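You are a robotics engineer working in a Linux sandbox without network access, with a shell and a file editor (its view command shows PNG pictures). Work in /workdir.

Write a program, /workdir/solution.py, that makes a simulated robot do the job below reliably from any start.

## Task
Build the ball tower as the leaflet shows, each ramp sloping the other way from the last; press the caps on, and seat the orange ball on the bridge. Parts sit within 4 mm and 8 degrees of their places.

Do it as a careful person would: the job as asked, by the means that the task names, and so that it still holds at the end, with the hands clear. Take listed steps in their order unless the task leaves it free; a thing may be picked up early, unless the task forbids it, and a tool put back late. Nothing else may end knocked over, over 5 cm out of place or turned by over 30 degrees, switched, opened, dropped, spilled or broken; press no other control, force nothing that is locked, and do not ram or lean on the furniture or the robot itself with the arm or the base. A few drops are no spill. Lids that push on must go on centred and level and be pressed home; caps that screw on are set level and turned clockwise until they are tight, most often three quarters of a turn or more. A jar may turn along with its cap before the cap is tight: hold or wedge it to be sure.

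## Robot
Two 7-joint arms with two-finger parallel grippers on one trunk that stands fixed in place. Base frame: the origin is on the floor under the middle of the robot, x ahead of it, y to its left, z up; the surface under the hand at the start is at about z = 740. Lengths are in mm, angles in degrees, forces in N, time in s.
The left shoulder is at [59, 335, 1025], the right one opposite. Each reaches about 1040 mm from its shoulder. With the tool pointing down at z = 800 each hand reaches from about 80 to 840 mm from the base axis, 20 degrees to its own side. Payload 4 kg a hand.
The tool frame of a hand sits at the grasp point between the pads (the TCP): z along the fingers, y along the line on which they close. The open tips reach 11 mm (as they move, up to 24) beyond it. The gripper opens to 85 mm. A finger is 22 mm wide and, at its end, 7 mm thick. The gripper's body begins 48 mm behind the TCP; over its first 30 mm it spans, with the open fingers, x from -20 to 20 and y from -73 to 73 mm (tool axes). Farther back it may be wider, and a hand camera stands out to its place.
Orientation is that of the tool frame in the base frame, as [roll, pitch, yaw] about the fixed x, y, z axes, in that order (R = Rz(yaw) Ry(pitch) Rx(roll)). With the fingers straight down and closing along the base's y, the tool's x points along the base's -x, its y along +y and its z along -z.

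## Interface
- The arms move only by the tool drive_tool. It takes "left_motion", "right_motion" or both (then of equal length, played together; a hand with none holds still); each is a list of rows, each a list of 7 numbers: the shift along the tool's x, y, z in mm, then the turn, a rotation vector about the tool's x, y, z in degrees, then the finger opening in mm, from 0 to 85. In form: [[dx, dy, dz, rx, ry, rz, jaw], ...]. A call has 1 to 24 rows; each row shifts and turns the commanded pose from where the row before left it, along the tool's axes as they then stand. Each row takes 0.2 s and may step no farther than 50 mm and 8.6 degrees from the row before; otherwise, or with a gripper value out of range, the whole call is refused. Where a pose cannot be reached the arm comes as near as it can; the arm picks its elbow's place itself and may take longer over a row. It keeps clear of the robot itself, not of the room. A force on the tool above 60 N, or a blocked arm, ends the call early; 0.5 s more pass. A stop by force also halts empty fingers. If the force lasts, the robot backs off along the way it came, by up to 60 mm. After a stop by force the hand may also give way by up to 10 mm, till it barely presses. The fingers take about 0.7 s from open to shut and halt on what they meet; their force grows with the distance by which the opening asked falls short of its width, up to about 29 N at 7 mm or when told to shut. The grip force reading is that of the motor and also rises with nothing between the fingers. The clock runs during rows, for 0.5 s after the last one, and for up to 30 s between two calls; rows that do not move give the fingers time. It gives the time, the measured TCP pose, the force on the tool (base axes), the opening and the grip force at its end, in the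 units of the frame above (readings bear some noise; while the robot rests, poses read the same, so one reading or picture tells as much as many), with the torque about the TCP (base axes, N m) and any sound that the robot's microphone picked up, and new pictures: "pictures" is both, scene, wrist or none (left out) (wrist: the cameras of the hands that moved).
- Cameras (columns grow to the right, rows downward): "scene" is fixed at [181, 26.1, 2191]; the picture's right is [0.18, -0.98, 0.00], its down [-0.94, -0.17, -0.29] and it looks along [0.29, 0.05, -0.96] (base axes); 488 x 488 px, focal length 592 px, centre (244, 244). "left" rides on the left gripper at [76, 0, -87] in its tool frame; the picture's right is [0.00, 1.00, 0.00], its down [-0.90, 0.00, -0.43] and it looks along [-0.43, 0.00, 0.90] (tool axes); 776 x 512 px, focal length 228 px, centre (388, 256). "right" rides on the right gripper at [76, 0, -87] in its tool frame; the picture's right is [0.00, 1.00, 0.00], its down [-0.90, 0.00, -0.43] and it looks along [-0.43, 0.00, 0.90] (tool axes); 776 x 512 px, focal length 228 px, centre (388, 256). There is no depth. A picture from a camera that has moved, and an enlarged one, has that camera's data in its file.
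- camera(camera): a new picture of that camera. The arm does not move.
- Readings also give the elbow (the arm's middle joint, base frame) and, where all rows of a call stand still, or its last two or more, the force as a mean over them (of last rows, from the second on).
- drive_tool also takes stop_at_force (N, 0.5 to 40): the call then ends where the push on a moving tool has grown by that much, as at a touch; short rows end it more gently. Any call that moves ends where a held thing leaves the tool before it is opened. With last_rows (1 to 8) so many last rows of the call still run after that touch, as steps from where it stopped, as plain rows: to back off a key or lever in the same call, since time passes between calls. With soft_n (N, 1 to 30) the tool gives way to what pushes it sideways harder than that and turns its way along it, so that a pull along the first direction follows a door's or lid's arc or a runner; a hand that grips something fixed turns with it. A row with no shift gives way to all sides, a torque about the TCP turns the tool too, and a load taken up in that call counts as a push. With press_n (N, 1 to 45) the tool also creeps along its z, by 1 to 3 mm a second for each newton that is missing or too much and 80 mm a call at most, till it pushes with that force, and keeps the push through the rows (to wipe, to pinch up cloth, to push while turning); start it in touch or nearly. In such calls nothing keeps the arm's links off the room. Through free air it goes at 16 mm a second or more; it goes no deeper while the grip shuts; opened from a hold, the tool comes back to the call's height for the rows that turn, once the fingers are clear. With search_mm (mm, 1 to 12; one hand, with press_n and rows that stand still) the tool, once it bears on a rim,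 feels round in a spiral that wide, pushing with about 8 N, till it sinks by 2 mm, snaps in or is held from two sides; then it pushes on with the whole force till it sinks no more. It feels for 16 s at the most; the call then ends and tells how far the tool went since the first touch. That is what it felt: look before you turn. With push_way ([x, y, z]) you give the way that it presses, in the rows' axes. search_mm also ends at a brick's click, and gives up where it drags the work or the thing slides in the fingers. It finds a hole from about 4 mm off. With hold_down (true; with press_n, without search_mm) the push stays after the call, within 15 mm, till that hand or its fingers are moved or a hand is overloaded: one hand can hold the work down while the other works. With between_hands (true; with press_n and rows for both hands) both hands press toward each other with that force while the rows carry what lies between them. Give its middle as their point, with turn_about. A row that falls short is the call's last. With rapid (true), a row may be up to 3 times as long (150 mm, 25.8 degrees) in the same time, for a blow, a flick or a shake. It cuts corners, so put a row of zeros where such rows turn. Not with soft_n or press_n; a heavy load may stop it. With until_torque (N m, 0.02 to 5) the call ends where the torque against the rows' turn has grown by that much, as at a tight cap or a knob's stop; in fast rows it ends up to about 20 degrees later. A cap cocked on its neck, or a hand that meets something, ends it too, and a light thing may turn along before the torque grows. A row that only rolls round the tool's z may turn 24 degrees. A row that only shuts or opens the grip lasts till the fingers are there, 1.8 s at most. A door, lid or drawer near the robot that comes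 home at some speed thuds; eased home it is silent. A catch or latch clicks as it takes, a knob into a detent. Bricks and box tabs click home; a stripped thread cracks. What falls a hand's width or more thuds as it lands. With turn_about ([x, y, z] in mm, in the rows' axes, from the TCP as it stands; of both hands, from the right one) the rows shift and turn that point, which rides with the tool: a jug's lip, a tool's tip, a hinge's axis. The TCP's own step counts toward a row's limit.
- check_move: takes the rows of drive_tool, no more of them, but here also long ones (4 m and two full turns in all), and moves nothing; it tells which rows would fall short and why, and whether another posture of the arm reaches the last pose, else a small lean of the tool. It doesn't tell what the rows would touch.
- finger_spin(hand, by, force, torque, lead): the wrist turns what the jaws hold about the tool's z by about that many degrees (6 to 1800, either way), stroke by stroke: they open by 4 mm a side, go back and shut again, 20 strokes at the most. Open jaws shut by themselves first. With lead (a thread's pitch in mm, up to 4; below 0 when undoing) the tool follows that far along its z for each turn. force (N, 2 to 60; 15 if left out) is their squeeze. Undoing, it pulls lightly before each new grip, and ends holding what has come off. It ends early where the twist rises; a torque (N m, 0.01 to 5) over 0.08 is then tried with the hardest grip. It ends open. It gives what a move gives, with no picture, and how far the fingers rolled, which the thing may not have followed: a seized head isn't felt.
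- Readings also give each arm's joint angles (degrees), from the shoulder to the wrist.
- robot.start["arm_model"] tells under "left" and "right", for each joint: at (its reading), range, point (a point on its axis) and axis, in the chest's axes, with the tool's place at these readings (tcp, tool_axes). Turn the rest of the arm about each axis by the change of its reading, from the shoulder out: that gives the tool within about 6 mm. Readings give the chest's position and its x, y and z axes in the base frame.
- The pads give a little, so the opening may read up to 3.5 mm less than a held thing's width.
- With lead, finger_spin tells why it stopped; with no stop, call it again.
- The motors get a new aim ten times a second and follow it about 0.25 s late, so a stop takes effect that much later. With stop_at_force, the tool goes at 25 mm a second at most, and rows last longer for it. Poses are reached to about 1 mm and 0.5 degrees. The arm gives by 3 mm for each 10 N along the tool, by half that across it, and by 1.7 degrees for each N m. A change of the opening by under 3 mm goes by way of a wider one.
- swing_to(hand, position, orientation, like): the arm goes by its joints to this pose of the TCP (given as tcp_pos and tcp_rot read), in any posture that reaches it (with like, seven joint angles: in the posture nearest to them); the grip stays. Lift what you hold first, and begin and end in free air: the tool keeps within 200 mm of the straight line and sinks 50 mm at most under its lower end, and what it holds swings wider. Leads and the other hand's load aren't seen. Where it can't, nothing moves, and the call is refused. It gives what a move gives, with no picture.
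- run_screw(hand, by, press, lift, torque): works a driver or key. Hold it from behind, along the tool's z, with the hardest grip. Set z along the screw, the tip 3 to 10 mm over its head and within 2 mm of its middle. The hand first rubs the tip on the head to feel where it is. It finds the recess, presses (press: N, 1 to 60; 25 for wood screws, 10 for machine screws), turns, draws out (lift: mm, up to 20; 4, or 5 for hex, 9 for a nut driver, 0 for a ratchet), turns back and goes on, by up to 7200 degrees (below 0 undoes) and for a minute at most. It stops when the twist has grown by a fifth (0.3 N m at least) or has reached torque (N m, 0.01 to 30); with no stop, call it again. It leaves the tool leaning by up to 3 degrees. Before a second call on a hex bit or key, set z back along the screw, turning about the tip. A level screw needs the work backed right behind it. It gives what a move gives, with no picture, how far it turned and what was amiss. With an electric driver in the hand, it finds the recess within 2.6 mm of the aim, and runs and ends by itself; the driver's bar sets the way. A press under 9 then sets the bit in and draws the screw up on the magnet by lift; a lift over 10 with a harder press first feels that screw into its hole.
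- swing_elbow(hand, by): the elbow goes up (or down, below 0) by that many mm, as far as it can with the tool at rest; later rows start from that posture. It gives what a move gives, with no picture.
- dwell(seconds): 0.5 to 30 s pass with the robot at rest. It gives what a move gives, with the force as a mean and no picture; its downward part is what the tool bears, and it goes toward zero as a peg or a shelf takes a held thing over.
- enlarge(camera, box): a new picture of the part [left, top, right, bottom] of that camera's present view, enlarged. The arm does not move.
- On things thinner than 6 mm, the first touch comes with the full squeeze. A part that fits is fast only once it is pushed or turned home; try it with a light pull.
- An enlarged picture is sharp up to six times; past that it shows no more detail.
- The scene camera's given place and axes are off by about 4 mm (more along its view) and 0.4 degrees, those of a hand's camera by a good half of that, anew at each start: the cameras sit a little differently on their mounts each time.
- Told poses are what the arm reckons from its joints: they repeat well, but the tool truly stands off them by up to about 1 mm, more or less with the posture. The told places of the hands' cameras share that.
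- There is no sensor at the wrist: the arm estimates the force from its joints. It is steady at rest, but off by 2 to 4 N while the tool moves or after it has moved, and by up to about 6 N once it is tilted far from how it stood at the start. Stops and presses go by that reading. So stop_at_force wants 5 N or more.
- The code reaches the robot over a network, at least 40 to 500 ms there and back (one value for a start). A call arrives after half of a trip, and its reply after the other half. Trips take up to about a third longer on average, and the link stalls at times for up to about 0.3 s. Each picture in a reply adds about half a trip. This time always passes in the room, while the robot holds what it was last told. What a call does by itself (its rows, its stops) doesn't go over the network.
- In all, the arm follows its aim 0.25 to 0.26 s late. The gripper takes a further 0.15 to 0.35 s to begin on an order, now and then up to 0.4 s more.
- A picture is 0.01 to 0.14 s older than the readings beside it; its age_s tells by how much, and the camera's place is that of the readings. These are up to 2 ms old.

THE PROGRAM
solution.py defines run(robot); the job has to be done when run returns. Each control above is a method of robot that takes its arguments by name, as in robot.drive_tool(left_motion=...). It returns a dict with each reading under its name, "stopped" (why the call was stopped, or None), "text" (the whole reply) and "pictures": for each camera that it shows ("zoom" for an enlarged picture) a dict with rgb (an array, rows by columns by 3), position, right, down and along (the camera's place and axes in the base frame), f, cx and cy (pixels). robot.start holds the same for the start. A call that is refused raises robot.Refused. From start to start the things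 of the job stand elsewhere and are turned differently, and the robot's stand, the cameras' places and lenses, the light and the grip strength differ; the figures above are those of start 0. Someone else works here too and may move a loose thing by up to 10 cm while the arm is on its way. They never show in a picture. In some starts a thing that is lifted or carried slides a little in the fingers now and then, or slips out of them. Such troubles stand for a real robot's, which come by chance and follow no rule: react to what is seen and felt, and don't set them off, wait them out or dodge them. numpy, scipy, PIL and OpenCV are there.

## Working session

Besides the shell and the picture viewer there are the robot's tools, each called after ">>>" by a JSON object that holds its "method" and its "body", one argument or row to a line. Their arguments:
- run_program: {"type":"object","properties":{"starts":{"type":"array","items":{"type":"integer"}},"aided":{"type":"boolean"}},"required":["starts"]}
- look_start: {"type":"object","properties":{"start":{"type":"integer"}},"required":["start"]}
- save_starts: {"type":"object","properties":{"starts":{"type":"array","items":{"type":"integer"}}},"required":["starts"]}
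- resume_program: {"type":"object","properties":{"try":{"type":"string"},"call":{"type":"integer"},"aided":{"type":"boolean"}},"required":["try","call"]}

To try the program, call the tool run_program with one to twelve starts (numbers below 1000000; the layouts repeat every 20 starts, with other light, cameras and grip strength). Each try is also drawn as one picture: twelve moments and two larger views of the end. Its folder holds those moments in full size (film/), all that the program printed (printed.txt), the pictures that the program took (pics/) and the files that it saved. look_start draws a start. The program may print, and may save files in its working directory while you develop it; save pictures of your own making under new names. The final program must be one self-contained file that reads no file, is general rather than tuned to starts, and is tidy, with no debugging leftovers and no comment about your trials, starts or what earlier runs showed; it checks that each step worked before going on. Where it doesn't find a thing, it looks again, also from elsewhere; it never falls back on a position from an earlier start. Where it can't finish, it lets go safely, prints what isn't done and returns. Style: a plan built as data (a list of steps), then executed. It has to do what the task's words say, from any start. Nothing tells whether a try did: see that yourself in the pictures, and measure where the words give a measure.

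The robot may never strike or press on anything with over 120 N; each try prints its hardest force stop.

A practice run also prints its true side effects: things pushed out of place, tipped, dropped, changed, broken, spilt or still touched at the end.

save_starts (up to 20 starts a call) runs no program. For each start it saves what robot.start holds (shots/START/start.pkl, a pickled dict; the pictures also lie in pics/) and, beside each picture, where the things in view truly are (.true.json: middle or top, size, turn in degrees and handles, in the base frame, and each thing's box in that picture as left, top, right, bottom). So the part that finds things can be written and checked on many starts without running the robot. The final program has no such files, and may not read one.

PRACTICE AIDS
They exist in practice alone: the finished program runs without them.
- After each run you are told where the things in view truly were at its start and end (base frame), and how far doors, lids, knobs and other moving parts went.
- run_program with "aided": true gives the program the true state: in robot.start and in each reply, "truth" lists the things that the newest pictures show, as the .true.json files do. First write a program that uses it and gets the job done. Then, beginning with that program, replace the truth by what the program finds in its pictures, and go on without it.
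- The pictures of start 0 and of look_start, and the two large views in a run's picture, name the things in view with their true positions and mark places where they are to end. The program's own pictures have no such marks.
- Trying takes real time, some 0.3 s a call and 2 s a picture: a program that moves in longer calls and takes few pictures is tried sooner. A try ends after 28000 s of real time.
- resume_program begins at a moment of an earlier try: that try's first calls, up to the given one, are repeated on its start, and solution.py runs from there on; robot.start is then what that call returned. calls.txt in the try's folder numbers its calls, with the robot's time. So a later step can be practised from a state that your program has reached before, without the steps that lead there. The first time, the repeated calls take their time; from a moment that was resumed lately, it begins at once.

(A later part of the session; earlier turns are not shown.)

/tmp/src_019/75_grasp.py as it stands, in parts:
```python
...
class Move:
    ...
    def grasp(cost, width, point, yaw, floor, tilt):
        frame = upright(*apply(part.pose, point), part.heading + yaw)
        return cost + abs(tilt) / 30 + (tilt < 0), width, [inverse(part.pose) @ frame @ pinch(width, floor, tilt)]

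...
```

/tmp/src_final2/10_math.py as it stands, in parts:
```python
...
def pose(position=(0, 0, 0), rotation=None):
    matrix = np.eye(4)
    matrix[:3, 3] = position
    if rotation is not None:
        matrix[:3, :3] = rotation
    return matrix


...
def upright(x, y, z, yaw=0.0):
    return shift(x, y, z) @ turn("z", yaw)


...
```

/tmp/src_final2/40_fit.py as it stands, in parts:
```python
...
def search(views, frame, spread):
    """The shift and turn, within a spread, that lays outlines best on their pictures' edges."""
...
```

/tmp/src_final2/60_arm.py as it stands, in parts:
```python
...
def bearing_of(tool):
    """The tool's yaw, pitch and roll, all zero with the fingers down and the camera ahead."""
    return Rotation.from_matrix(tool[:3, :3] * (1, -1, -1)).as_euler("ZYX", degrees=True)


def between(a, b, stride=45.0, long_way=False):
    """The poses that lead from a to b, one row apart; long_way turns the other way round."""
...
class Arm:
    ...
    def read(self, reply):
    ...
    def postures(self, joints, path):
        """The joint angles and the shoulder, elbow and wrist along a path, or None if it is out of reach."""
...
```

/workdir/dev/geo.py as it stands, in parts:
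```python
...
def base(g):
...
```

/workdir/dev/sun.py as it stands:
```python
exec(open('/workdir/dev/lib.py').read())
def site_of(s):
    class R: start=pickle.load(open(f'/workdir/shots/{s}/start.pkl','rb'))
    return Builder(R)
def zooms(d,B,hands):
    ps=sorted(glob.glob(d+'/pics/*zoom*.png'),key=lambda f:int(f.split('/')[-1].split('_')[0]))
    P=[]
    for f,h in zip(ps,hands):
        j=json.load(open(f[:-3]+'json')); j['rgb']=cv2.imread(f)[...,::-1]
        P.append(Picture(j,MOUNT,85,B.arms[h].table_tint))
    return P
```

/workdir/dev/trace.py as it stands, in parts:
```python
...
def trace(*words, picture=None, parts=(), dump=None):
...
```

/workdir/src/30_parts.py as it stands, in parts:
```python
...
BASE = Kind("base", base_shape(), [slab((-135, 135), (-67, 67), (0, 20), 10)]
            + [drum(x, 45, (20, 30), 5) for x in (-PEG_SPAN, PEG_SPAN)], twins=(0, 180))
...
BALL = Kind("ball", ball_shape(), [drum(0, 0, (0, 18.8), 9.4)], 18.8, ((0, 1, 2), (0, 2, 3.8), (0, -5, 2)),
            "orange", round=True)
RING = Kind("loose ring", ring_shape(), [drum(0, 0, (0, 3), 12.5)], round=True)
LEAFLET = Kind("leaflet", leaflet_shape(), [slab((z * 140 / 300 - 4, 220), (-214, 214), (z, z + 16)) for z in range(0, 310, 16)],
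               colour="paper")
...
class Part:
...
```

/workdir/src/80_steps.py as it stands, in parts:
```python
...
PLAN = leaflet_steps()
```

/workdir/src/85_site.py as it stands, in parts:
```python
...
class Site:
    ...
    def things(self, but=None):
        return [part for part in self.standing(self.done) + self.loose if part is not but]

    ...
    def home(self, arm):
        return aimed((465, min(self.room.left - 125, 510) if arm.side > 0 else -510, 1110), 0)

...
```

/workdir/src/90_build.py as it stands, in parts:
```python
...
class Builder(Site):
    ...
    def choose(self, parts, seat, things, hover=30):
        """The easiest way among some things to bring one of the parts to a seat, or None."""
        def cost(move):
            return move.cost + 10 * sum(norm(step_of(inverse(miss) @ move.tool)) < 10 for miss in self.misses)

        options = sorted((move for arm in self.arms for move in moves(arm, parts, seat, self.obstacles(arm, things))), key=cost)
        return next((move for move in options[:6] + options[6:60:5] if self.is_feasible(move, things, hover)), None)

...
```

```bash
cd /workdir && cat > /tmp/d.py <<'E'
exec(open('/workdir/dev/sun.py').read())
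L={}
for f in sorted(glob.glob('/workdir/runs/*/trace.txt')):
    s=int(f.split('start')[1].split('/')[0]); r={}
    for l in open(f):
        m=re.search(r'find (leaflet|base|ball|loose ring) \[(.*?)\] (-?\d+)',l)
        if m and m.group(1) not in r: r[m.group(1)]=(np.array(m.group(2).split(),float),float(m.group(3)))
    if len(r)==4: L[s%20]=r
for k in sorted(L):
    r=L[k]; B=site_of(300+k)
    B.room.leaflet=Part(LEAFLET,upright(*r['leaflet'][0],740,r['leaflet'][1]))
    B.base=Part(BASE,upright(*r['base'][0],740,r['base'][1])); B.done=PLAN[:-1]
    part=Part(BALL,upright(*r['ball'][0],740)); B.loose=[part,Part(RING,upright(*r['loose ring'][0],740))]
    for a in B.arms:
        a.aim=B.home(a); q=a.postures(a.joints,between(a.tool,a.aim)); a.joints=q[-1][0] if q else a.joints
    m=B.choose([part],B.base.pose@PLAN[-1].seat,B.things())
    print(k,r['ball'][0],r['loose ring'][0],None if not m else (m.arm.hand,round(m.cost,1),bearing_of(m.tool)[:2],m.grasp[:3,3],round((m.goal-B.base.pose@PLAN[-1].seat)[2,3],1)))
E
time python3 /tmp/d.py
```

```text
0 [746.  241.7] [742.4 306.1] ('left', np.float64(6.3), array([-30., -15.]), array([-1.86,  1.07, 28.88]), np.float64(1.7))
1 [735.7 462.1] [742.2 305.4] ('left', np.float64(6.3), array([-15., -15.]), array([-2.07,  0.56, 28.88]), np.float64(1.7))
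2 [705.3  62.7] [742.3 205.3] ('left', np.float64(6.4), array([-45., -15.]), array([-1.52,  1.52, 28.88]), np.float64(1.7))
3 [779.5 307.7] [742.3 105.9] None
4 [686.7 343.6] [742.  305.3] ('left', np.float64(6.4), array([-30., -15.]), array([-1.86,  1.07, 28.88]), np.float64(1.7))
5 [803.3 329.9] [741.4 206.8] ('left', np.float64(6.7), array([  0., -15.]), array([-2.15,  0.  , 28.88]), np.float64(1.7))
6 [745.7 415.2] [742.2 305.2] ('left', np.float64(6.3), array([-15., -15.]), array([-2.07,  0.56, 28.88]), np.float64(1.7))
7 [693.5 158.5] [741.8 204.6] ('left', np.float64(6.3), array([-30., -15.]), array([-1.86,  1.07, 28.88]), np.float64(1.7))
8 [758.5 410.8] [743.2 206.7] ('left', np.float64(6.4), array([-15., -15.]), array([-2.07,  0.56, 28.88]), np.float64(1.7))
9 [798.9 376.4] [741.9 255.8] ('left', np.float64(6.5), array([  0., -15.]), array([-2.15,  0.  , 28.88]), np.float64(1.7))
10 [836.7 278.5] [741.8 205.3] ('left', np.float64(9.6), array([-30., -30.]), array([-3.97,  2.29, 30.85]), np.float64(0.0))
11 [767.5 212.6] [791.4 356.5] None
12 [768.2 393.1] [743.  305.4] ('left', np.float64(6.4), array([  0., -15.]), array([-2.15,  0.  , 28.88]), np.float64(1.7))
13 [756.8 292.9] [742.  104.9] ('left', np.float64(6.4), array([-30., -15.]), array([-1.86,  1.07, 28.88]), np.float64(1.7))
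14 [637.3  54.8] [741.4 103.9] ('left', np.float64(6.3), array([-45., -15.]), array([-0.81,  0.81, 30.68]), np.float64(0.0))
15 [489.3 192.3] [579.1 466.7] None
16 [652.4 275. ] [741.8 304.8] ('left', np.float64(5.9), array([-30.,   0.]), array([ 1.73, -1.  , 28.68]), np.float64(0.0))
17 [799.3 387.7] [743.3 307.2] ('left', np.float64(6.7), array([-15., -15.]), array([-2.07,  0.56, 28.88]), np.float64(1.7))
18 [775.1 591.1] [742.7 406.4] ('left', np.float64(7.0), array([ 15., -15.]), array([-2.07, -0.56, 28.88]), np.float64(1.7))
19 [651.3 354.3] [741.4 405.8] ('left', np.float64(5.8), array([0., 0.]), array([ 2.  ,  0.  , 28.68]), np.float64(0.0))
real	2m7.225s
user	2m6.903s
sys	0m0.112s
```

```bash
cd /workdir; ls; ls src dev; cat mk.sh fin.sh; wc -l src/*; diff -ru /tmp/src_final2 src
```

```text
dev
fin.sh
mk.sh
pics
runs
shots
solution.py
src
start0
v
dev:
collect.py
drop.py
e1.py
e2.py
e3.py
e4.py
e5.py
ed.py
ends.py
g1.py
g2.py
geo.py
lean.py
lib.py
light.pkl
light.py
lint.py
mkresume.py
ps.py
rect.py
sheet.py
sun.py
t1.py
t10.py
t11.py
t12.py
t13.py
t14.py
t15.py
t16.py
t17.py
t18.py
t19.py
t2.py
t20.py
t21.py
t22.py
t23.py
t24.py
t25.py
t26.py
t27.py
t28.py
t29.py
t3.py
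t30.py
t4.py
t5.py
t6.py
t7.py
t8.py
t9.py
tr.py
trace.py
tt.sh
xlib.py
zs.py

src:
10_math.py
20_shape.py
30_parts.py
40_fit.py
50_find.py
60_arm.py
70_plan.py
75_grasp.py
80_steps.py
85_site.py
90_build.py
cd /workdir; cat src/*.py dev/trace.py > solution.py
cd /workdir; cat src/*.py | grep -v -E '^\s*(for [a-z]+ in [a-z_]+: )?trace\(' > solution.py
    92 src/10_math.py
   108 src/20_shape.py
   303 src/30_parts.py
   214 src/40_fit.py
   229 src/50_find.py
   202 src/60_arm.py
   140 src/70_plan.py
   190 src/75_grasp.py
    43 src/80_steps.py
   236 src/85_site.py
   326 src/90_build.py
  2083 total
diff -ru /tmp/src_final2/30_parts.py src/30_parts.py
--- /tmp/src_final2/30_parts.py	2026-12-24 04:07:18.805907800 +0000
+++ src/30_parts.py	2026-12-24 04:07:18.844641098 +0000
@@ -221,7 +221,8 @@
 BLUE = pillar("blue", 30, ((0, 0, 8), (0, 0, 17)))
 RED = pillar("red", 16, ((0, 0, 3),))
 CAP = Kind("cap", cap_shape(), [drum(0, 0, (0, 20.5), 10.5)], 21, ((0, 0, 2.5),), "purple", round=True)
-BALL = Kind("ball", ball_shape(), [drum(0, 0, (0, 18.8), 9.4)], 18.8, ((0, 0, 3.8), (0, -5, 3.8)), "orange", round=True)
+BALL = Kind("ball", ball_shape(), [drum(0, 0, (0, 18.8), 9.4)], 18.8, ((0, 1, 2), (0, 2, 3.8), (0, -5, 2)),
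+            "orange", round=True)
 RING = Kind("loose ring", ring_shape(), [drum(0, 0, (0, 3), 12.5)], round=True)
 LEAFLET = Kind("leaflet", leaflet_shape(), [slab((z * 140 / 300 - 4, 220), (-214, 214), (z, z + 16)) for z in range(0, 310, 16)],
                colour="paper")
diff -ru /tmp/src_final2/70_plan.py src/70_plan.py
--- /tmp/src_final2/70_plan.py	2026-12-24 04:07:18.806686182 +0000
+++ src/70_plan.py	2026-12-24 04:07:18.850179816 +0000
@@ -40,10 +40,16 @@
     return np.c_[apply(tool @ load.pose, load.kind.skin), np.ones(len(load.kind.skin))]
 
 
+def dipping(tool, load):
+    """Like load_balls, for a part that has tipped in the fingers with any of its ends down."""
+    balls = load_balls(tool, load)
+    return balls - np.outer(0.17 * norm(balls[:, :2] - tool[:2, 3]), (0, 0, 1, 0))
+
+
 def robot_balls(tool, links, opening, load=None):
     """Fingers, hand, arm and load, as groups of balls."""
     groups = [placed_balls(tool, finger_skin(round(opening))), *arm_balls(tool, links)]
-    return groups + [load_balls(tool, load)] if load else groups
+    return groups + [np.vstack([load_balls(tool, load), dipping(tool, load)])] if load else groups
 
 
 class Room:
@@ -109,7 +115,7 @@
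 
     def low_carries():
         """Ways that keep a load just over the loose parts until it nears its goal."""
-        lifted = raised(start, max(TABLE + 70 - apply(start, load.skin)[:, 2].min(), 0))
+        lifted = raised(start, max(TABLE + 68 - dipping(start, load)[:, 2].min(), 0))
         way = lifted[:3, 3] - goal[:3, 3]
         for share in np.array([130, 190, 250]) / max(norm(way[:2]), 1):
             if way[2] < -40 and share < 0.85:
diff -ru /tmp/src_final2/75_grasp.py src/75_grasp.py
--- /tmp/src_final2/75_grasp.py	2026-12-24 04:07:18.806800962 +0000
+++ src/75_grasp.py	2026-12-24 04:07:45.484824175 +0000
@@ -44,10 +44,18 @@
     return aimed((ahead, 0, floor + corner * sine + tip * cosine), 0, tilt)
 
 
+def has_inside(tool, width, point):
+    """Whether a point is well inside the pads' edges, as a ball's middle must be lest it be squeezed out."""
+    across, _, along = apply(inverse(tool), point)
+    return min(11 - abs(across), fingertip(width) - along) > 3.9
+
+
 def upright_grasps(kind, holds, width, tilts, extra=0):
     """Each way to hold a standing part: its cost, the width, and the poses that differ only by a turn."""
     for (rank, (way, x, floor)), tilt in itertools.product(enumerate(holds), tilts):
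         cost, tool = extra + rank + abs(tilt) / 15 + (tilt < 0), pinch(width, floor, tilt)
+        if kind is BALL and not has_inside(shift(x) @ tool, width, kind.middle):
+            continue
         if kind.round:
             yield cost, width, [turn("z", yaw) @ shift(x) @ tool for yaw in range(0, 360, 15)]
         else:
@@ -169,12 +177,14 @@
 
 def moves(arm, parts, seat, obstacles):
     """The ways for an arm to bring one of some parts to a seat."""
-    for cost, width, hold, starts in holds_within_reach(arm, parts, obstacles, seat[2, 3] > TABLE + 18):
-        drop = max(TABLE + 2 - apply(seat @ hold, finger_skin(round(width + 6))[:, :3])[:, 2].min(), 0)
+    for_tower = seat[2, 3] > TABLE + 18
+    floor = seat[2, 3] + 4 if for_tower and parts[0].kind is BALL else TABLE + 2  # the ball's seat has a rim
+    for cost, width, hold, starts in holds_within_reach(arm, parts, obstacles, for_tower):
+        drop = max(floor - apply(seat @ hold, finger_skin(round(width + 6))[:, :3])[:, 2].min(), 0)
         yaws = range(0, 360, 15) if parts[0].kind.round and lean_of(seat) < 30 else [0]
         tools = [upright(*seat[:3, 3] + drop * UP, yaw) @ shift(*-seat[:3, 3]) @ seat @ hold for yaw in yaws]
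         for (part, start), end in itertools.product(starts, best_stations(arm, tools, width, obstacles)):
             way = norm(step_of(inverse(start.tool) @ end.tool)[3:])
-            yield Move(cost + start.cost + end.cost + drop + way / 200, arm, part, width, start, end)
+            yield Move(cost + start.cost + end.cost + drop * (not for_tower) + way / 200, arm, part, width, start, end)
 
 
diff -ru /tmp/src_final2/80_steps.py src/80_steps.py
--- /tmp/src_final2/80_steps.py	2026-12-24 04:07:18.806831212 +0000
+++ src/80_steps.py	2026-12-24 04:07:18.850914408 +0000
@@ -7,6 +7,7 @@
     kind: Kind
     seat: np.ndarray
     on: tuple = ()               # the steps whose parts show where the seat truly is
+    over: tuple = ()             # the steps whose parts end up out of reach under this one
     swerve: tuple = (0, 0, 0)    # keeps the part off a neighbour on its way down
     hover: float = 30.0          # how high over the seat the part comes in
     plumb: float = 1.5           # how far the part is drawn toward the plumb line once it is on its peg
@@ -20,17 +21,18 @@
         return PEG_ROW @ shift(end * PEG_SPAN, 0, height)
 
     base = Step(1, BASE, pose())
-    steps = [base, Step(2, CATCH, GUIDES @ shift(60.1), (base,), plumb=0),
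-             Step(2, RUNOUT, GUIDES @ upright(-29.95, 0, 0, 180), (base,), swerve=(1.3, 0, 0), plumb=0)]
-    beam = base
+    foot = (Step(2, CATCH, GUIDES @ shift(60.1), (base,), plumb=0),
+            Step(2, RUNOUT, GUIDES @ upright(-29.95, 0, 0, 180), (base,), swerve=(1.3, 0, 0), plumb=0))
+    steps, beam = [base, *foot], base
     pillars = [Step(3, YELLOW, on_peg(end, 0), (base,), hover=44, plumb=0) for end in (-1, 1)]
     for level, tall_end in enumerate((1, -1, 1, -1)):
         height = 38 + 44 * level
-        beam = Step(4 + 2 * level, RAMP, PEG_ROW @ upright(0, 0, height, 90 - 90 * tall_end), (beam, *pillars))
+        seat = PEG_ROW @ upright(0, 0, height, 90 - 90 * tall_end)
+        beam = Step(4 + 2 * level, RAMP, seat, (beam, *pillars), over=() if level else foot)
         steps += [*pillars, beam]
         pillars = [Step(5 + 2 * level, BLUE, on_peg(-tall_end, height + 14), (beam,)),
                    Step(5 + 2 * level, RED, on_peg(tall_end, height + 28), (beam,))]
-    bridge = Step(12, BRIDGE, PEG_ROW @ shift(z=214), (beam, *pillars))
+    bridge = Step(12, BRIDGE, PEG_ROW @ shift(z=214), (beam, *pillars), over=foot)
     caps = [Step(13, CAP, on_peg(end, 228), (bridge,), slack=4.5, press=True) for end in (-1, 1)]
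     ball = Step(14, BALL, bridge.seat @ shift(45, 0, 14.3), (bridge,), plumb=0)
     return [*steps, *pillars, bridge, *caps, ball]
diff -ru /tmp/src_final2/85_site.py src/85_site.py
--- /tmp/src_final2/85_site.py	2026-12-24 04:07:18.806909282 +0000
+++ src/85_site.py	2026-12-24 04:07:18.853032291 +0000
@@ -169,17 +169,27 @@
         trace('audit', step.number, step.kind.name, '%.2f' % score, step_of(inverse(part.pose) @ seen.pose))
         return score > least and seen.distance_to(part) < 4.5
 
+    def inspect(self, steps):
+        """Makes sure that the parts of some steps have not been knocked out of place."""
+        points = np.vstack([part.skin for part in self.standing(steps)])
+        close_ups = self.close_ups(points.mean(0), norm(points - points.mean(0)).max())
+        for step in steps:
+            if not self.is_in_place(close_ups, step, 0.6):
+                raise Trouble(f"the {step.kind.name} is no longer seen in its place")
+
     def audit(self, pictures):
-        """Takes a step as not done where its part is not seen in place and turns up elsewhere."""
+        """Takes a step as not done where its part is clearly gone, or is hard to see and turns up elsewhere."""
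         for step in self.done[:0:-1]:
             if any(step in later.on for later in self.done) or self.is_in_place(pictures, step, 0.7):
                 continue
             part, = self.standing([step])
-            if not self.is_in_place(self.close_ups(part.middle, part.kind.radius), step, 0.6):
+            close_ups = self.close_ups(part.middle, part.kind.radius)
+            if not self.is_in_place(close_ups, step, 0.6):
                 done, missing = list(self.done), self.missing(step.kind)
+                may_be_there = self.is_in_place(close_ups or pictures, step, 0.45)
                 self.done.remove(step)
                 self.take_stock(pictures, [step.kind], [part])
-                if self.missing(step.kind) > missing:
+                if may_be_there and self.missing(step.kind) > missing:
                     self.done = done
 
     def find_base_anew(self, pictures):
diff -ru /tmp/src_final2/90_build.py src/90_build.py
--- /tmp/src_final2/90_build.py	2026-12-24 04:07:18.806871762 +0000
+++ src/90_build.py	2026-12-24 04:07:18.853532391 +0000
@@ -218,6 +218,15 @@
             self.shift_to(move)
         return bool(move)
 
+    def uncover(self):
+        """Takes the tower down as far as it stands over a part that is out of place, unless a cap is on."""
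+        while (any(below not in self.done for step in self.done for below in step.over)
+               and not any(step.press for step in self.done)):
+            part, = self.standing([self.done.pop()])
+            self.loose.append(part)
+            if not self.rearrange(part):
+                raise Trouble(f"the {part.kind.name} cannot be taken off")
+
     def tidy_up(self):
         """Stands the parts that have gone astray back on the table, before the tower grows in the way."""
         for _ in range(6):
@@ -249,6 +258,8 @@
             if move:
                 self.check(move.arm, self.bring(move, step), 5.5)
                 self.done.append(step)
+                if step.over:
+                    self.inspect(step.over)
                 return
             neighbours = [other for other in self.loose if other.kind not in (step.kind, RING)
                           and min(norm(other.skin[:, None] - part.skin).min() for part in parts) < 30]
@@ -275,6 +286,7 @@
         else:
             self.get_to_know(VIEW_LINES[failures])
         if failures < 4:
+            self.uncover()
             self.tidy_up()
             self.clear_around_tower()
 
```

```bash
cd /workdir; cat src/80_steps.py src/85_site.py
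```

```text
# ---------------------------------------------------------------- the plan

@dataclass(eq=False)
class Step:
    """One part to be set on the tower, with its seat given on the base."""
    number: int  # on the leaflet
    kind: Kind
    seat: np.ndarray
    on: tuple = ()               # the steps whose parts show where the seat truly is
    over: tuple = ()             # the steps whose parts end up out of reach under this one
    swerve: tuple = (0, 0, 0)    # keeps the part off a neighbour on its way down
    hover: float = 30.0          # how high over the seat the part comes in
    plumb: float = 1.5           # how far the part is drawn toward the plumb line once it is on its peg
    slack: float = 2.2           # how far over its seat the part may stop and still be let go
    press: bool = False


def leaflet_steps():
    """The leaflet's steps. Each ramp has its tall end over the low end of the one above."""
    def on_peg(end, height):
        return PEG_ROW @ shift(end * PEG_SPAN, 0, height)

    base = Step(1, BASE, pose())
    foot = (Step(2, CATCH, GUIDES @ shift(60.1), (base,), plumb=0),
            Step(2, RUNOUT, GUIDES @ upright(-29.95, 0, 0, 180), (base,), swerve=(1.3, 0, 0), plumb=0))
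    steps, beam = [base, *foot], base
    pillars = [Step(3, YELLOW, on_peg(end, 0), (base,), hover=44, plumb=0) for end in (-1, 1)]
    for level, tall_end in enumerate((1, -1, 1, -1)):
        height = 38 + 44 * level
        seat = PEG_ROW @ upright(0, 0, height, 90 - 90 * tall_end)
        beam = Step(4 + 2 * level, RAMP, seat, (beam, *pillars), over=() if level else foot)
        steps += [*pillars, beam]
        pillars = [Step(5 + 2 * level, BLUE, on_peg(-tall_end, height + 14), (beam,)),
                   Step(5 + 2 * level, RED, on_peg(tall_end, height + 28), (beam,))]
    bridge = Step(12, BRIDGE, PEG_ROW @ shift(z=214), (beam, *pillars), over=foot)
    caps = [Step(13, CAP, on_peg(end, 228), (bridge,), slack=4.5, press=True) for end in (-1, 1)]
    ball = Step(14, BALL, bridge.seat @ shift(45, 0, 14.3), (bridge,), plumb=0)
    return [*steps, *pillars, bridge, *caps, ball]


PLAN = leaflet_steps()


# ---------------------------------------------------------------- the site

VIEW_LINES = (580, 580, 470, 660, 380, 530)  # the x from which the table is looked over, after each setback


class Site:
    """What lies where, and how the arms get about in it and look at it."""

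    def __init__(self, robot):
        self.arms = [Arm(robot, hand) for hand in HANDS]
        self.room = Room(*find_table(*(arm.first_picture for arm in self.arms)))
        self.calibrated = False
        self.base = None
        self.loose = []
        self.done = []

    def standing(self, steps):
        return [Part(step.kind, self.base.pose @ step.seat) for step in steps]

    def things(self, but=None):
        return [part for part in self.standing(self.done) + self.loose if part is not but]

    def to_do(self):
        return [step for step in PLAN if step not in self.done]

    def missing(self, kind):
        return KIT[kind] - sum(part.kind is kind for part in self.things())

    def other(self, arm):
        return self.arms[arm is self.arms[0]]

    def home(self, arm):
        return aimed((465, min(self.room.left - 125, 510) if arm.side > 0 else -510, 1110), 0)

    def is_home(self, arm):
        return norm(step_of(inverse(arm.aim) @ self.home(arm))) < 5

    def obstacles(self, arm, parts):
        """What an arm has to keep clear of while the other one is at home."""
        other = self.other(arm)
        return self.room.obstacles(parts, np.vstack(arm_balls(self.home(other), other.elbow_up(self.home(other)))))

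    def travel(self, arm, goal, load=None):
        """Takes a hand to a pose by a clear way."""
        other = self.other(arm)
        obstacles = self.room.obstacles(self.things(), np.vstack(arm_balls(other.tool, other.links(other.joints))))
        for room in (18, 8, 2):
            found = route(arm, arm.aim, arm.joints, goal, obstacles, arm.width if load else arm.jaw, load, room)
            if found:
                return arm.move(found[0])
        raise Trouble(f"the {arm.hand} arm finds no clear way")

    def unwind(self, arm):
        """Lifts a hand over everything that stands on the table and swings it into an easy posture."""
        top = max([TABLE + 100] + [part.skin[:, 2].max() for part in self.things()])
        self.travel(arm, pulled_in(arm, raised(arm.aim, max(top + 110 - arm.aim[2, 3], 0))))
        with suppress(Trouble):
            self.travel(arm, drawn_back(arm, arm.aim))
        arm.swing(aimed((450, 300 * arm.side, 1140), 0))

    def park(self, arm):
        if self.is_home(arm):
            return
        try:
            self.travel(arm, self.home(arm))
        except Trouble:
            self.unwind(arm)
            self.travel(arm, self.home(arm))
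        if arm.is_wound_up:
            arm.swing(self.home(arm))
        arm.raise_elbow()

    def pictures_from(self, arm, poses, box=WHOLE_VIEW, points=None):
        """Pictures from those of the poses that the arm can get to, each raised until the hand has room."""
        self.park(self.other(arm))
        arm.jaw, pictures = 85.0, []
        obstacles = self.obstacles(arm, self.things())
        for tool in poses:
            heights = (pulled_in(arm, raised(tool, z)) for z in np.arange(0, 1160 - tool[2, 3], 30))
            roomy = (at for at in heights if arm.elbow_up(at) is not None
                     and obstacles.gaps(*robot_balls(at, arm.elbow_up(at), arm.jaw)).min() > 18)
            try:
                self.travel(arm, next(roomy))
            except (Trouble, StopIteration):
                trace('skip view', tool[:3, 3])
                continue
            arm.raise_elbow()
            pictures.append(arm.look(box if points is None else arm.box_around(points, 20)))
        return pictures

    def overview(self, arm, x):
        poses = [aimed((x, self.room.middle + arm.side * y, 1100), -90 * arm.side) for y in (426, 246, 56)]
        return self.pictures_from(arm, poses, WIDE_VIEW)

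    def close_ups(self, place, radius):
        """Enlarged pictures of a place from three sides."""
        arm = min(self.arms, key=lambda arm: norm(place - arm.shoulder))
        heading = np.degrees(np.arctan2(*(place - arm.shoulder)[1::-1]))
        position = np.r_[place[:2], min(place[2] + 130 + radius, 1120)]
        poses = [aimed(position, heading + yaw) for yaw in (-90, 0, 90)]
        return self.pictures_from(arm, poses, points=place + circle(radius + 10, 8))

    def calibrate(self, arm):
        heading = np.degrees(np.arctan2(*(self.base.middle - arm.shoulder)[1::-1]))
        poses = [aimed(self.base.middle + 115 * UP, heading + arm.side * yaw, tilt) @ shift(-30)
                 for yaw, tilt in ((-110, 0), (-40, 20), (40, 20), (110, 0))]
        pictures = self.pictures_from(arm, poses)
        if len(pictures) < 2:
            raise Trouble(f"the {arm.hand} camera does not get to see the base")
        arm.mount, self.base.pose = calibrated(pictures, self.base)
        trace('calib', arm.hand, len(pictures), step_of(inverse(MOUNT) @ arm.mount), self.base.pose[:3, 3], yaw_of(self.base.pose))

    def find_one(self, pictures, kind, known):
        found = find(pictures, self.room.ground, kind, 1, known, 0.4)
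        if not found:
            raise Trouble(f"the {kind.name} is not to be seen")
        return found[0]

    def get_to_know(self, x):
        """Finds the leaflet and the base, calibrates the cameras on the base and then finds the parts."""
        views = {arm: self.overview(arm, x) for arm in self.arms}
        pictures = sum(views.values(), [])
        self.room.find_near_edge(pictures)
        self.room.leaflet = self.find_one(pictures, LEAFLET, [])
        self.base = self.find_one(pictures, BASE, [self.room.leaflet])
        self.done = PLAN[:1]
        for arm in self.arms[::-1]:
            self.calibrate(arm)
            for picture in views[arm]:
                picture.camera = picture.tool @ arm.mount
        self.room.leaflet = refit(pictures, self.room.leaflet, 8)[0]
        self.calibrated = True
        self.take_stock(pictures, KIT)

    def take_stock(self, pictures, kinds, doubts=()):
        """Finds the missing parts of some kinds: first those that stand on the table, then any others.

        Doubts are parts as they were last seen, where only a close look will do.
        """
        for kind in filter(self.missing, kinds):
            found = find(pictures, self.room.ground, kind, self.missing(kind), self.things() + [self.room.leaflet], 0.68)
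            self.loose += [part for part in found if not any(is_same(part, doubt) for doubt in doubts)]
        for kind in filter(self.missing, kinds):
            if kind is not RING:
                places = [(doubt.middle, doubt.heading) for doubt in doubts if doubt.kind is kind]
                places += hints(pictures, self.room.ground, kind, self.things() + [self.room.leaflet])[:self.missing(kind) + 2]
                self.track_down(kind, places)
        trace('stock', len(self.loose), len(self.done))

    def track_down(self, kind, places):
        """Looks closely at places where missing parts of a kind may lie, and takes the best matches."""
        seen = []
        for place, yaw in places:
            if sum(score > (0.75 if kind.round else 0.88) for _, score in seen) < self.missing(kind):
                close_ups = self.close_ups(place, kind.radius)
                known = self.things() + [part for part, score in seen if score > 0.75]
                seen.append(recognise(close_ups, kind, place, yaw, known))
                for picture in close_ups: trace('  recognise', kind.name, seen[-1][0].middle, round(seen[-1][0].heading), round(lean_of(seen[-1][0].pose)), '%.2f' % seen[-1][1], picture=picture, parts=[seen[-1][0]])
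                trace('  dump', dump=(close_ups, self, kind.name, place, yaw))
        for part, score in sorted(seen, key=lambda result: -result[1]):
            twice = any(is_same(part, other) for other in self.things())
            if score > (0.62 if kind.round else 0.82) and self.missing(kind) and not twice:
                self.loose.append(part)

    def is_in_place(self, pictures, step, least):
        part, = self.standing([step])
        others = self.standing(done for done in self.done if done is not step) + self.loose
        (seen,), score = fit(pictures, [part], (4, 4, 2, 1, 1, 2 * (not step.kind.round)), others)
        trace('audit', step.number, step.kind.name, '%.2f' % score, step_of(inverse(part.pose) @ seen.pose))
        return score > least and seen.distance_to(part) < 4.5

    def inspect(self, steps):
        """Makes sure that the parts of some steps have not been knocked out of place."""
        points = np.vstack([part.skin for part in self.standing(steps)])
        close_ups = self.close_ups(points.mean(0), norm(points - points.mean(0)).max())
        for step in steps:
            if not self.is_in_place(close_ups, step, 0.6):
                raise Trouble(f"the {step.kind.name} is no longer seen in its place")

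    def audit(self, pictures):
        """Takes a step as not done where its part is clearly gone, or is hard to see and turns up elsewhere."""
        for step in self.done[:0:-1]:
            if any(step in later.on for later in self.done) or self.is_in_place(pictures, step, 0.7):
                continue
            part, = self.standing([step])
            close_ups = self.close_ups(part.middle, part.kind.radius)
            if not self.is_in_place(close_ups, step, 0.6):
                done, missing = list(self.done), self.missing(step.kind)
                may_be_there = self.is_in_place(close_ups or pictures, step, 0.45)
                self.done.remove(step)
                self.take_stock(pictures, [step.kind], [part])
                if may_be_there and self.missing(step.kind) > missing:
                    self.done = done

    def find_base_anew(self, pictures):
        tower = self.standing(self.done)
        (seen,), score = fit(pictures, tower[:1], (6, 6, 0, 0, 0, 2), tower[1:])
        trace('audit base', seen.pose[:3, 3] - self.base.pose[:3, 3], '%.2f' % score)
        if score < 0.5:
            self.base = self.find_one(pictures, BASE, [self.room.leaflet])
        elif seen.distance_to(self.base) > 2:
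            self.base = seen

    def note_seated(self):
        """Takes the steps as done whose parts turn out to sit on their seats."""
        for step, part in itertools.product(self.to_do(), list(self.loose)):
            ready = step not in self.done and not step.press and all(below in self.done for below in step.on)
            if ready and part.kind is step.kind and not part.fallen and part.distance_to(*self.standing([step])) < 3:
                self.loose.remove(part)
                self.done.append(step)

    def look_again(self, x):
        for arm in self.arms:
            self.park(arm)
        pictures = sum((self.overview(arm, x) for arm in self.arms), [])
        trace('dump', dump=(pictures, self))
        self.find_base_anew(pictures)
        doubts, self.loose = [part for part in self.loose if part.astray or part.doubtful], []
        self.take_stock(pictures, KIT, doubts)
        self.audit(pictures)
        self.note_seated()
        for picture in pictures: trace('view', picture=picture, parts=self.things())

    def free_spots(self, kind):
        """Places on the table with room all round a part, those between the arms first."""
        crowd, tower = self.room.obstacles(self.things()), self.room.obstacles(self.standing(PLAN[3:]))
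        places = corners(np.arange(310, 700, 35), np.arange(self.room.right + 100, self.room.left - 100, 35), [TABLE])
        for place in sorted(places, key=lambda place: norm(place[:2] - (430, self.room.middle / 2))):
            for yaw in (0,) if kind.round else (90, -90, 0, 180):
                points = apply(upright(*place, yaw), kind.skin)
                balls = np.c_[points, np.full(len(points), 15)]
                if (points[:, 0].min() > self.room.ground[0, 0, 0] + 30 and crowd.gaps(balls)[1:].min() > 25
                        and tower.gaps(balls + (0, 0, 0, 60))[1:].min() > 20):
                    yield upright(*place, yaw)
```

```bash
cd /workdir; cat src/90_build.py
```

```text
# ---------------------------------------------------------------- building

class Builder(Site):
    """Carries out the steps, checks each, and puts right what goes wrong."""

    def __init__(self, robot):
        super().__init__(robot)
        self.sure = 0.75  # the share of a part's edges that a close look has to show
        self.misses = []  # the tool's poses at grasps that failed

    def choose(self, parts, seat, things, hover=30):
        """The easiest way among some things to bring one of the parts to a seat, or None."""
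        def cost(move):
            return move.cost + 10 * sum(norm(step_of(inverse(miss) @ move.tool)) < 10 for miss in self.misses)

        options = sorted((move for arm in self.arms for move in moves(arm, parts, seat, self.obstacles(arm, things))), key=cost)
        return next((move for move in options[:6] + options[6:60:5] if self.is_feasible(move, things, hover)), None)

    def is_feasible(self, move, things, hover):
        arm, end, load = move.arm, move.end.tool, Part(move.part.kind, inverse(move.grasp))
        others = self.obstacles(arm, [thing for thing in things if thing is not move.part])
        if others.gaps(*(load_balls(at, load) for at in between(move.tool, move.above, 12))).min() < -4:
            return False
        there = route(arm, arm.aim, arm.joints, overlook(move.tool), self.obstacles(arm, things), move.start.opening)
        lifted = there and arm.postures(there[1], [move.above, move.tool, move.above])
        across = lifted and route(arm, move.above, lifted[-1][0], seat_view(arm, end, load.kind, hover), others, move.width, load)
        return bool(across and arm.postures(across[1], [raised(end, 15), end, raised(end, LIFT), overlook(end)]))

    def effort(self, part):
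        """The cost of taking a part from where it stands for the last step that needs its kind."""
        last = [step for step in PLAN if step.kind is part.kind][-1]
        move = self.choose([part], self.base.pose @ last.seat, self.standing(PLAN[:PLAN.index(last)]) + [part])
        return move.cost if move else np.inf

    # ------------------------------------------------------------ moving one part

    def pick(self, move):
        """Looks closely at the part, takes it and lifts it; gives the part as it sits in the tool's frame."""
        arm, part = move.arm, move.part
        self.park(self.other(arm))
        arm.jaw = float(move.start.opening)
        self.travel(arm, overlook(move.tool))
        picture = arm.look(arm.box_around(part.skin, 25))
        seen, score = refit([picture], part, 8 if not part.fallen else 4, self.things(but=part))
        seen, score = flat_or_propped([picture], seen, score, self.things(but=part))
        trace('pick', part.kind.name, seen.pose[:3, 3] - part.pose[:3, 3], 'match %.2f' % score, picture=picture, parts=[seen])
        if score < self.sure:
            part.doubtful = True
            raise Trouble(f"the {part.kind.name} is not where it was")
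        part.pose = seen.pose
        arm.go(move.above)
        if not arm.feel(move.tool, force=9) or arm.tool[2, 3] < move.tool[2, 3] + 2:
            arm.grip(0)
        trace('width', arm.width)
        if not arm.is_holding or not -4.5 < arm.width - move.width < 3:
            self.misses.append(move.tool)
            arm.grip(move.start.opening)
            arm.go(move.above)
            raise Trouble(f"the fingers did not get hold of the {part.kind.name}")
        self.loose.remove(part)
        lag = step_of(inverse(arm.tool) @ move.tool) * (1, 0, 1, 0, 1, 0)  # the jaws centre the part in the other ways
        arm.go(move.above)
        return Part(part.kind, nudge(lag) @ inverse(move.grasp))

    def measure_held(self, picture, held):
        """The part in the fingers where a picture shows it, as it was taken or slid and tipped; else None."""
        part = Part(held.kind, picture.tool @ held.pose)
        frame = upright(*apply(picture.tool, (0, 0, 15)), bearing_of(picture.tool)[0])
        tip = 4.0 * (held.kind is not BALL)
        (kept,), score = fit([picture], [part], (0.5, 1.2, 2.5, 0.4, tip / 4, 0.5), (), frame)
        for drop in np.arange(-7, held.kind.height - 6, 10):
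            if score < 0.9:
                slid = [Part(part.kind, raised(part.pose, -drop))]
                slid, _ = fit([picture], slid, (1, 1.2, 6, 0.4, 4 * tip, 0.5), (), frame)
                (slid,), slid_score = fit([picture], slid, (0.4, 0.7, 2, 0.4, tip / 2, 0.5), (), frame)
                if slid_score > max(score + 0.08, self.sure):
                    kept, score = slid, slid_score
        trace('held', step_of(inverse(frame) @ kept.pose @ inverse(part.pose) @ frame), '%.2f' % score, dump=(picture, held))
        return kept if score > self.sure - 0.25 else None

    def measure_seat(self, picture, step, goal, in_hand):
        """The goal, moved along with the parts that it rests on to where a picture shows them."""
        supports = self.standing(step.on)
        others = self.standing(done for done in self.done if done not in step.on) + [in_hand]
        for reach in (5, 15):
            seen, score = fit([picture], supports, (reach, reach, 1, 0, 0, reach / 4), others, upright(*goal[:3, 3]))
            trace('seat', (seen[0].pose @ inverse(supports[0].pose) @ goal - goal)[:3, 3], '%.2f' % score, picture=picture, parts=[in_hand] + seen)
            if score > self.sure - 0.1:
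                return seen[0].pose @ inverse(supports[0].pose) @ goal
        raise Trouble(f"the seat of the {step.kind.name} is not where it was")

    def set_down(self, arm, held, goal, step):
        """Measures the part in the fingers and its seat, and lowers it until it sits; gives its pose there."""
        for _ in range(4):
            self.travel(arm, seat_view(arm, goal @ inverse(held.pose), held.kind, step.hover), held)
            if not arm.is_holding:
                raise Trouble(f"the {held.kind.name} has left the fingers")
            picture = arm.look(arm.box_around(np.vstack([apply(arm.tool, held.skin), apply(goal, held.kind.skin)]), 30))
            in_hand = self.measure_held(picture, held)
            if in_hand:
                held.pose = inverse(picture.tool) @ in_hand.pose
            elif step.on:
                raise Trouble(f"the {held.kind.name} does not sit well in the fingers")
            found = self.measure_seat(picture, step, goal, in_hand) if step.on else goal
            lean = (found - goal)[:2, 3]
            entry = shift(*found[:3, :3] @ step.swerve) @ found @ inverse(held.pose)
            tool = shift(*-lean * step.plumb / max(norm(lean), 1.5)) @ found @ inverse(held.pose)
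            if arm.feel(raised(entry, step.hover), raised(entry, 6), raised(tool, 5), raised(tool, -1.5), force=14):
                if arm.is_holding and arm.tool[2, 3] - tool[2, 3] < 13:  # the hand gives way after a stop
                    arm.feel(raised(tool, min(step.slack - 2, 2)), force=10)
            trace('down', step_of(inverse(tool) @ arm.tool), arm.force, arm.width)
            if not arm.is_holding:
                raise Trouble(f"the {held.kind.name} has left the fingers")
            if arm.tool[2, 3] - tool[2, 3] < step.slack:
                return found
            arm.go(raised(entry, arm.aim[2, 3] - entry[2, 3] + 25))
        raise Trouble(f"the {held.kind.name} does not go onto its seat")

    def press_home(self, arm, move, seat, snaps):
        """Presses a cap till it snaps: by its sides first, and else with the shut fingers on its top."""
        tool = arm.aim
        for force in (15, 20, 25):
            if arm.snaps == snaps:
                arm.press(force)
                trace('press', force, step_of(inverse(tool) @ arm.tool), arm.force, arm.snaps)
        arm.go(raised(tool, min(arm.aim[2, 3] - tool[2, 3] + 2, 1)))
        arm.grip(move.end.opening)
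        if arm.snaps == snaps:
            on_top = upright(*apply(seat, CAP.height * UP), bearing_of(tool)[0]) @ pinch(0, 0, -bearing_of(tool)[1])
            arm.go(raised(tool, 35))
            arm.grip(0)
            arm.feel(raised(on_top, 12), on_top, force=8)
            arm.press(28)
            arm.go(raised(on_top, 12))
            trace('pressed on top', arm.snaps)

    def let_go(self, arm, release):
        tool = arm.aim
        arm.grip(release)
        arm.go(tool @ shift(z=-25), overlook(tool))

    def check(self, arm, part, reach):
        """The part that was just set down as a close look shows it, if it is within some reach of its place."""
        picture = arm.look(arm.box_around(part.skin, 25))
        frame = upright(*part.middle, part.heading)
        (seen,), score = fit([picture], [part], (reach, reach, reach, 2, 2, reach), self.things(), frame)
        off = seen.distance_to(part)
        trace('placed', step_of(inverse(frame) @ seen.pose @ inverse(part.pose) @ frame), 'off %.1f' % off, '%.2f' % score, picture=picture, parts=[seen])
        if score < self.sure - 0.1 or off > reach:
            self.loose.append(Part(part.kind, seen.pose, doubtful=True))
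            raise Trouble(f"the {part.kind.name} does not sit where it should")
        return seen

    def bring(self, move, step):
        """Carries a part to a step's seat; if it cannot be set there, it goes back over where it was."""
        arm = move.arm
        trace('STEP', step.number, step.kind.name, arm.hand, move.part.pose[:2, 3], 'cost %.1f' % move.cost, bearing_of(move.tool), bearing_of(move.end.tool), move.start.opening, move.end.opening, "slanted" * move.start.slanted, move.grasp[:3, 3])
        held, snaps = self.pick(move), arm.snaps
        try:
            seat = self.set_down(arm, held, move.goal, step)
        except Trouble:
            arm.grip(0)
            if arm.is_holding:
                arm.go(raised(arm.aim, 20))
                sagging = Part(held.kind, inverse(arm.aim) @ raised(arm.aim @ held.pose, -20))
                self.travel(arm, raised(move.above, 20), sagging)
            raise
        if step.press:
            self.press_home(arm, move, seat, snaps)
        self.let_go(arm, move.end.opening)
        if step.press and arm.snaps == snaps:
            self.loose.append(Part(held.kind, seat, doubtful=True))
            raise Trouble(f"the {held.kind.name} does not snap home")
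        return Part(held.kind, seat)

    # ------------------------------------------------------------ making room

    def shift_to(self, move):
        placed = self.bring(move, Step(0, move.part.kind, None, slack=9))
        if placed.fallen and not placed.kind.round:
            self.look_again(VIEW_LINES[0])
        else:
            rotation = turn("z", placed.heading) @ turn("y", 90 * placed.fallen)
            placed = resting(placed.kind, rotation, placed.middle)
            off = self.check(move.arm, placed, 8).middle - placed.middle
            self.loose.append(Part(placed.kind, shift(*off[:2]) @ placed.pose))

    def righting(self, part, spots, things, limit=np.inf):
        """A move that sets a part upright at one of some spots, or tips a wooden one so that it falls upright."""
        for spot in spots:
            roll = np.degrees(np.arctan2(part.pose[2, 1], part.pose[2, 2]))
            if part.fallen and not part.kind.round:
                seat = resting(part.kind, spot @ turn("x", roll - np.copysign(min(abs(roll), 57), roll)), spot[:3, 3]).pose
            else:
                seat = spot
            move = self.choose([part], seat, things)
            if move and self.effort(Part(part.kind, spot)) < limit:
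                return move
        return None

    def laying(self, part, spots):
        """A move that lays a fallen part at one of some spots, turned so that it can be set upright from there."""
        on_side = turn("y", 90) if part.kind.round else turn("x", np.copysign(90, part.pose[2, 1]))
        for spot, yaw in itertools.product(spots, (180, 135, -135, 90, -90) if part.kind.round else (0, 180)):
            laid = resting(part.kind, spot @ turn("z", yaw) @ on_side, spot[:3, 3])
            move = self.choose([part], laid.pose, self.things())
            if move and self.righting(laid, [spot], self.things(but=part) + [laid]):
                return move
        return None

    def rearrange(self, part, limit=np.inf):
        """Moves a part to a handy place on the table, setting it upright; tells whether there was a way."""
        if not any(True for arm in self.arms for _ in holds_within_reach(arm, [part], self.obstacles(arm, self.things()))):
            return False
        spots = list(itertools.islice(self.free_spots(part.kind), 0, 80, 5))
        move = self.righting(part, spots, self.things(), limit) or part.fallen and self.laying(part, spots)
        if move:
            self.shift_to(move)
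        return bool(move)

    def uncover(self):
        """Takes the tower down as far as it stands over a part that is out of place, unless a cap is on."""
        while (any(below not in self.done for step in self.done for below in step.over)
               and not any(step.press for step in self.done)):
            part, = self.standing([self.done.pop()])
            self.loose.append(part)
            if not self.rearrange(part):
                raise Trouble(f"the {part.kind.name} cannot be taken off")

    def tidy_up(self):
        """Stands the parts that have gone astray back on the table, before the tower grows in the way."""
        for _ in range(6):
            if not any(self.rearrange(part) for part in list(self.loose) if part.astray and part.kind is not RING):
                return

    def clear_around_tower(self):
        """Moves the parts that the tower would put out of reach."""
        for part in list(self.loose):
            near = np.all(np.abs(apply(inverse(self.base.pose @ PEG_ROW), part.middle)[:2]) < (330, 230))
            if near and part.kind not in (RING, CATCH, RUNOUT, YELLOW) and not part.fallen:
                effort = self.effort(part)
                trace('effort', part.kind.name, part.middle, effort)
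                if effort > 5:
                    self.rearrange(part, effort - 1.5)

    # ------------------------------------------------------------ the steps

    def carry_out(self, step):
        for _ in range(5):
            for arm in self.arms:
                if arm.is_wrist_flipped:
                    self.park(arm)
            parts = [part for part in self.loose if part.kind is step.kind]
            if not parts:
                raise Trouble(f"no {step.kind.name} is to be seen")
            standing = [part for part in parts if not part.fallen]
            move = standing and self.choose(standing, self.base.pose @ step.seat, self.things(), step.hover)
            if move:
                self.check(move.arm, self.bring(move, step), 5.5)
                self.done.append(step)
                if step.over:
                    self.inspect(step.over)
                return
            neighbours = [other for other in self.loose if other.kind not in (step.kind, RING)
                          and min(norm(other.skin[:, None] - part.skin).min() for part in parts) < 30]
            if not any(self.rearrange(part) for part in parts + neighbours):
                break
        raise Trouble(f"no {step.kind.name} is within reach")

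    def free_hands(self):
        """Sets down what a hand still holds, opens the hand and lifts it."""
        for arm in self.arms:
            if not self.is_home(arm):
                if arm.is_holding:
                    arm.feel(raised(arm.aim, min(TABLE + 24 - arm.aim[2, 3], 0)), force=8)
                arm.grip(max(arm.jaw, arm.width + 10, 30))
                with suppress(Trouble):
                    self.travel(arm, pulled_in(arm, raised(arm.aim, np.clip(1100 - arm.aim[2, 3], 0, 40))))

    def get_ready(self, failures):
        """Looks the table over, from another line after each failure, and makes room."""
        if failures:
            self.free_hands()
        if self.calibrated:
            self.look_again(VIEW_LINES[failures])
        else:
            self.get_to_know(VIEW_LINES[failures])
        if failures < 4:
            self.uncover()
            self.tidy_up()
            self.clear_around_tower()

    def build(self, setbacks):
        """Works through the plan. After a setback it looks the table over and goes on from what it sees."""
        failures = 0
        for _ in range(3 * len(PLAN)):
            self.sure = 0.75 - 0.04 * failures
            try:
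                if failures or not self.calibrated:
                    self.get_ready(failures)
                for step in self.to_do()[:1]:
                    self.carry_out(step)
                failures = 0
            except setbacks as setback:
                print(f"Setback: {setback}.")
                trace('TROUBLE', setback)
                failures += 1
            if failures == len(VIEW_LINES) or not self.to_do():
                return

    def withdraw(self, setbacks):
        if self.to_do():
            with suppress(*setbacks):
                self.free_hands()
        for arm in sorted(self.arms, key=self.is_home):
            with suppress(*setbacks):
                self.park(arm)


def run(robot):
    builder = Builder(robot)
    setbacks = (Trouble, robot.Refused, ValueError)  # the last from a fit that has nothing to go on
    builder.build(setbacks)
    builder.withdraw(setbacks)
    left = ", ".join(f"{step.kind.name} (step {step.number})" for step in builder.to_do())
    print(f"Not done: {left}." if left else "The tower stands, with its caps on and the ball on the bridge.")
```

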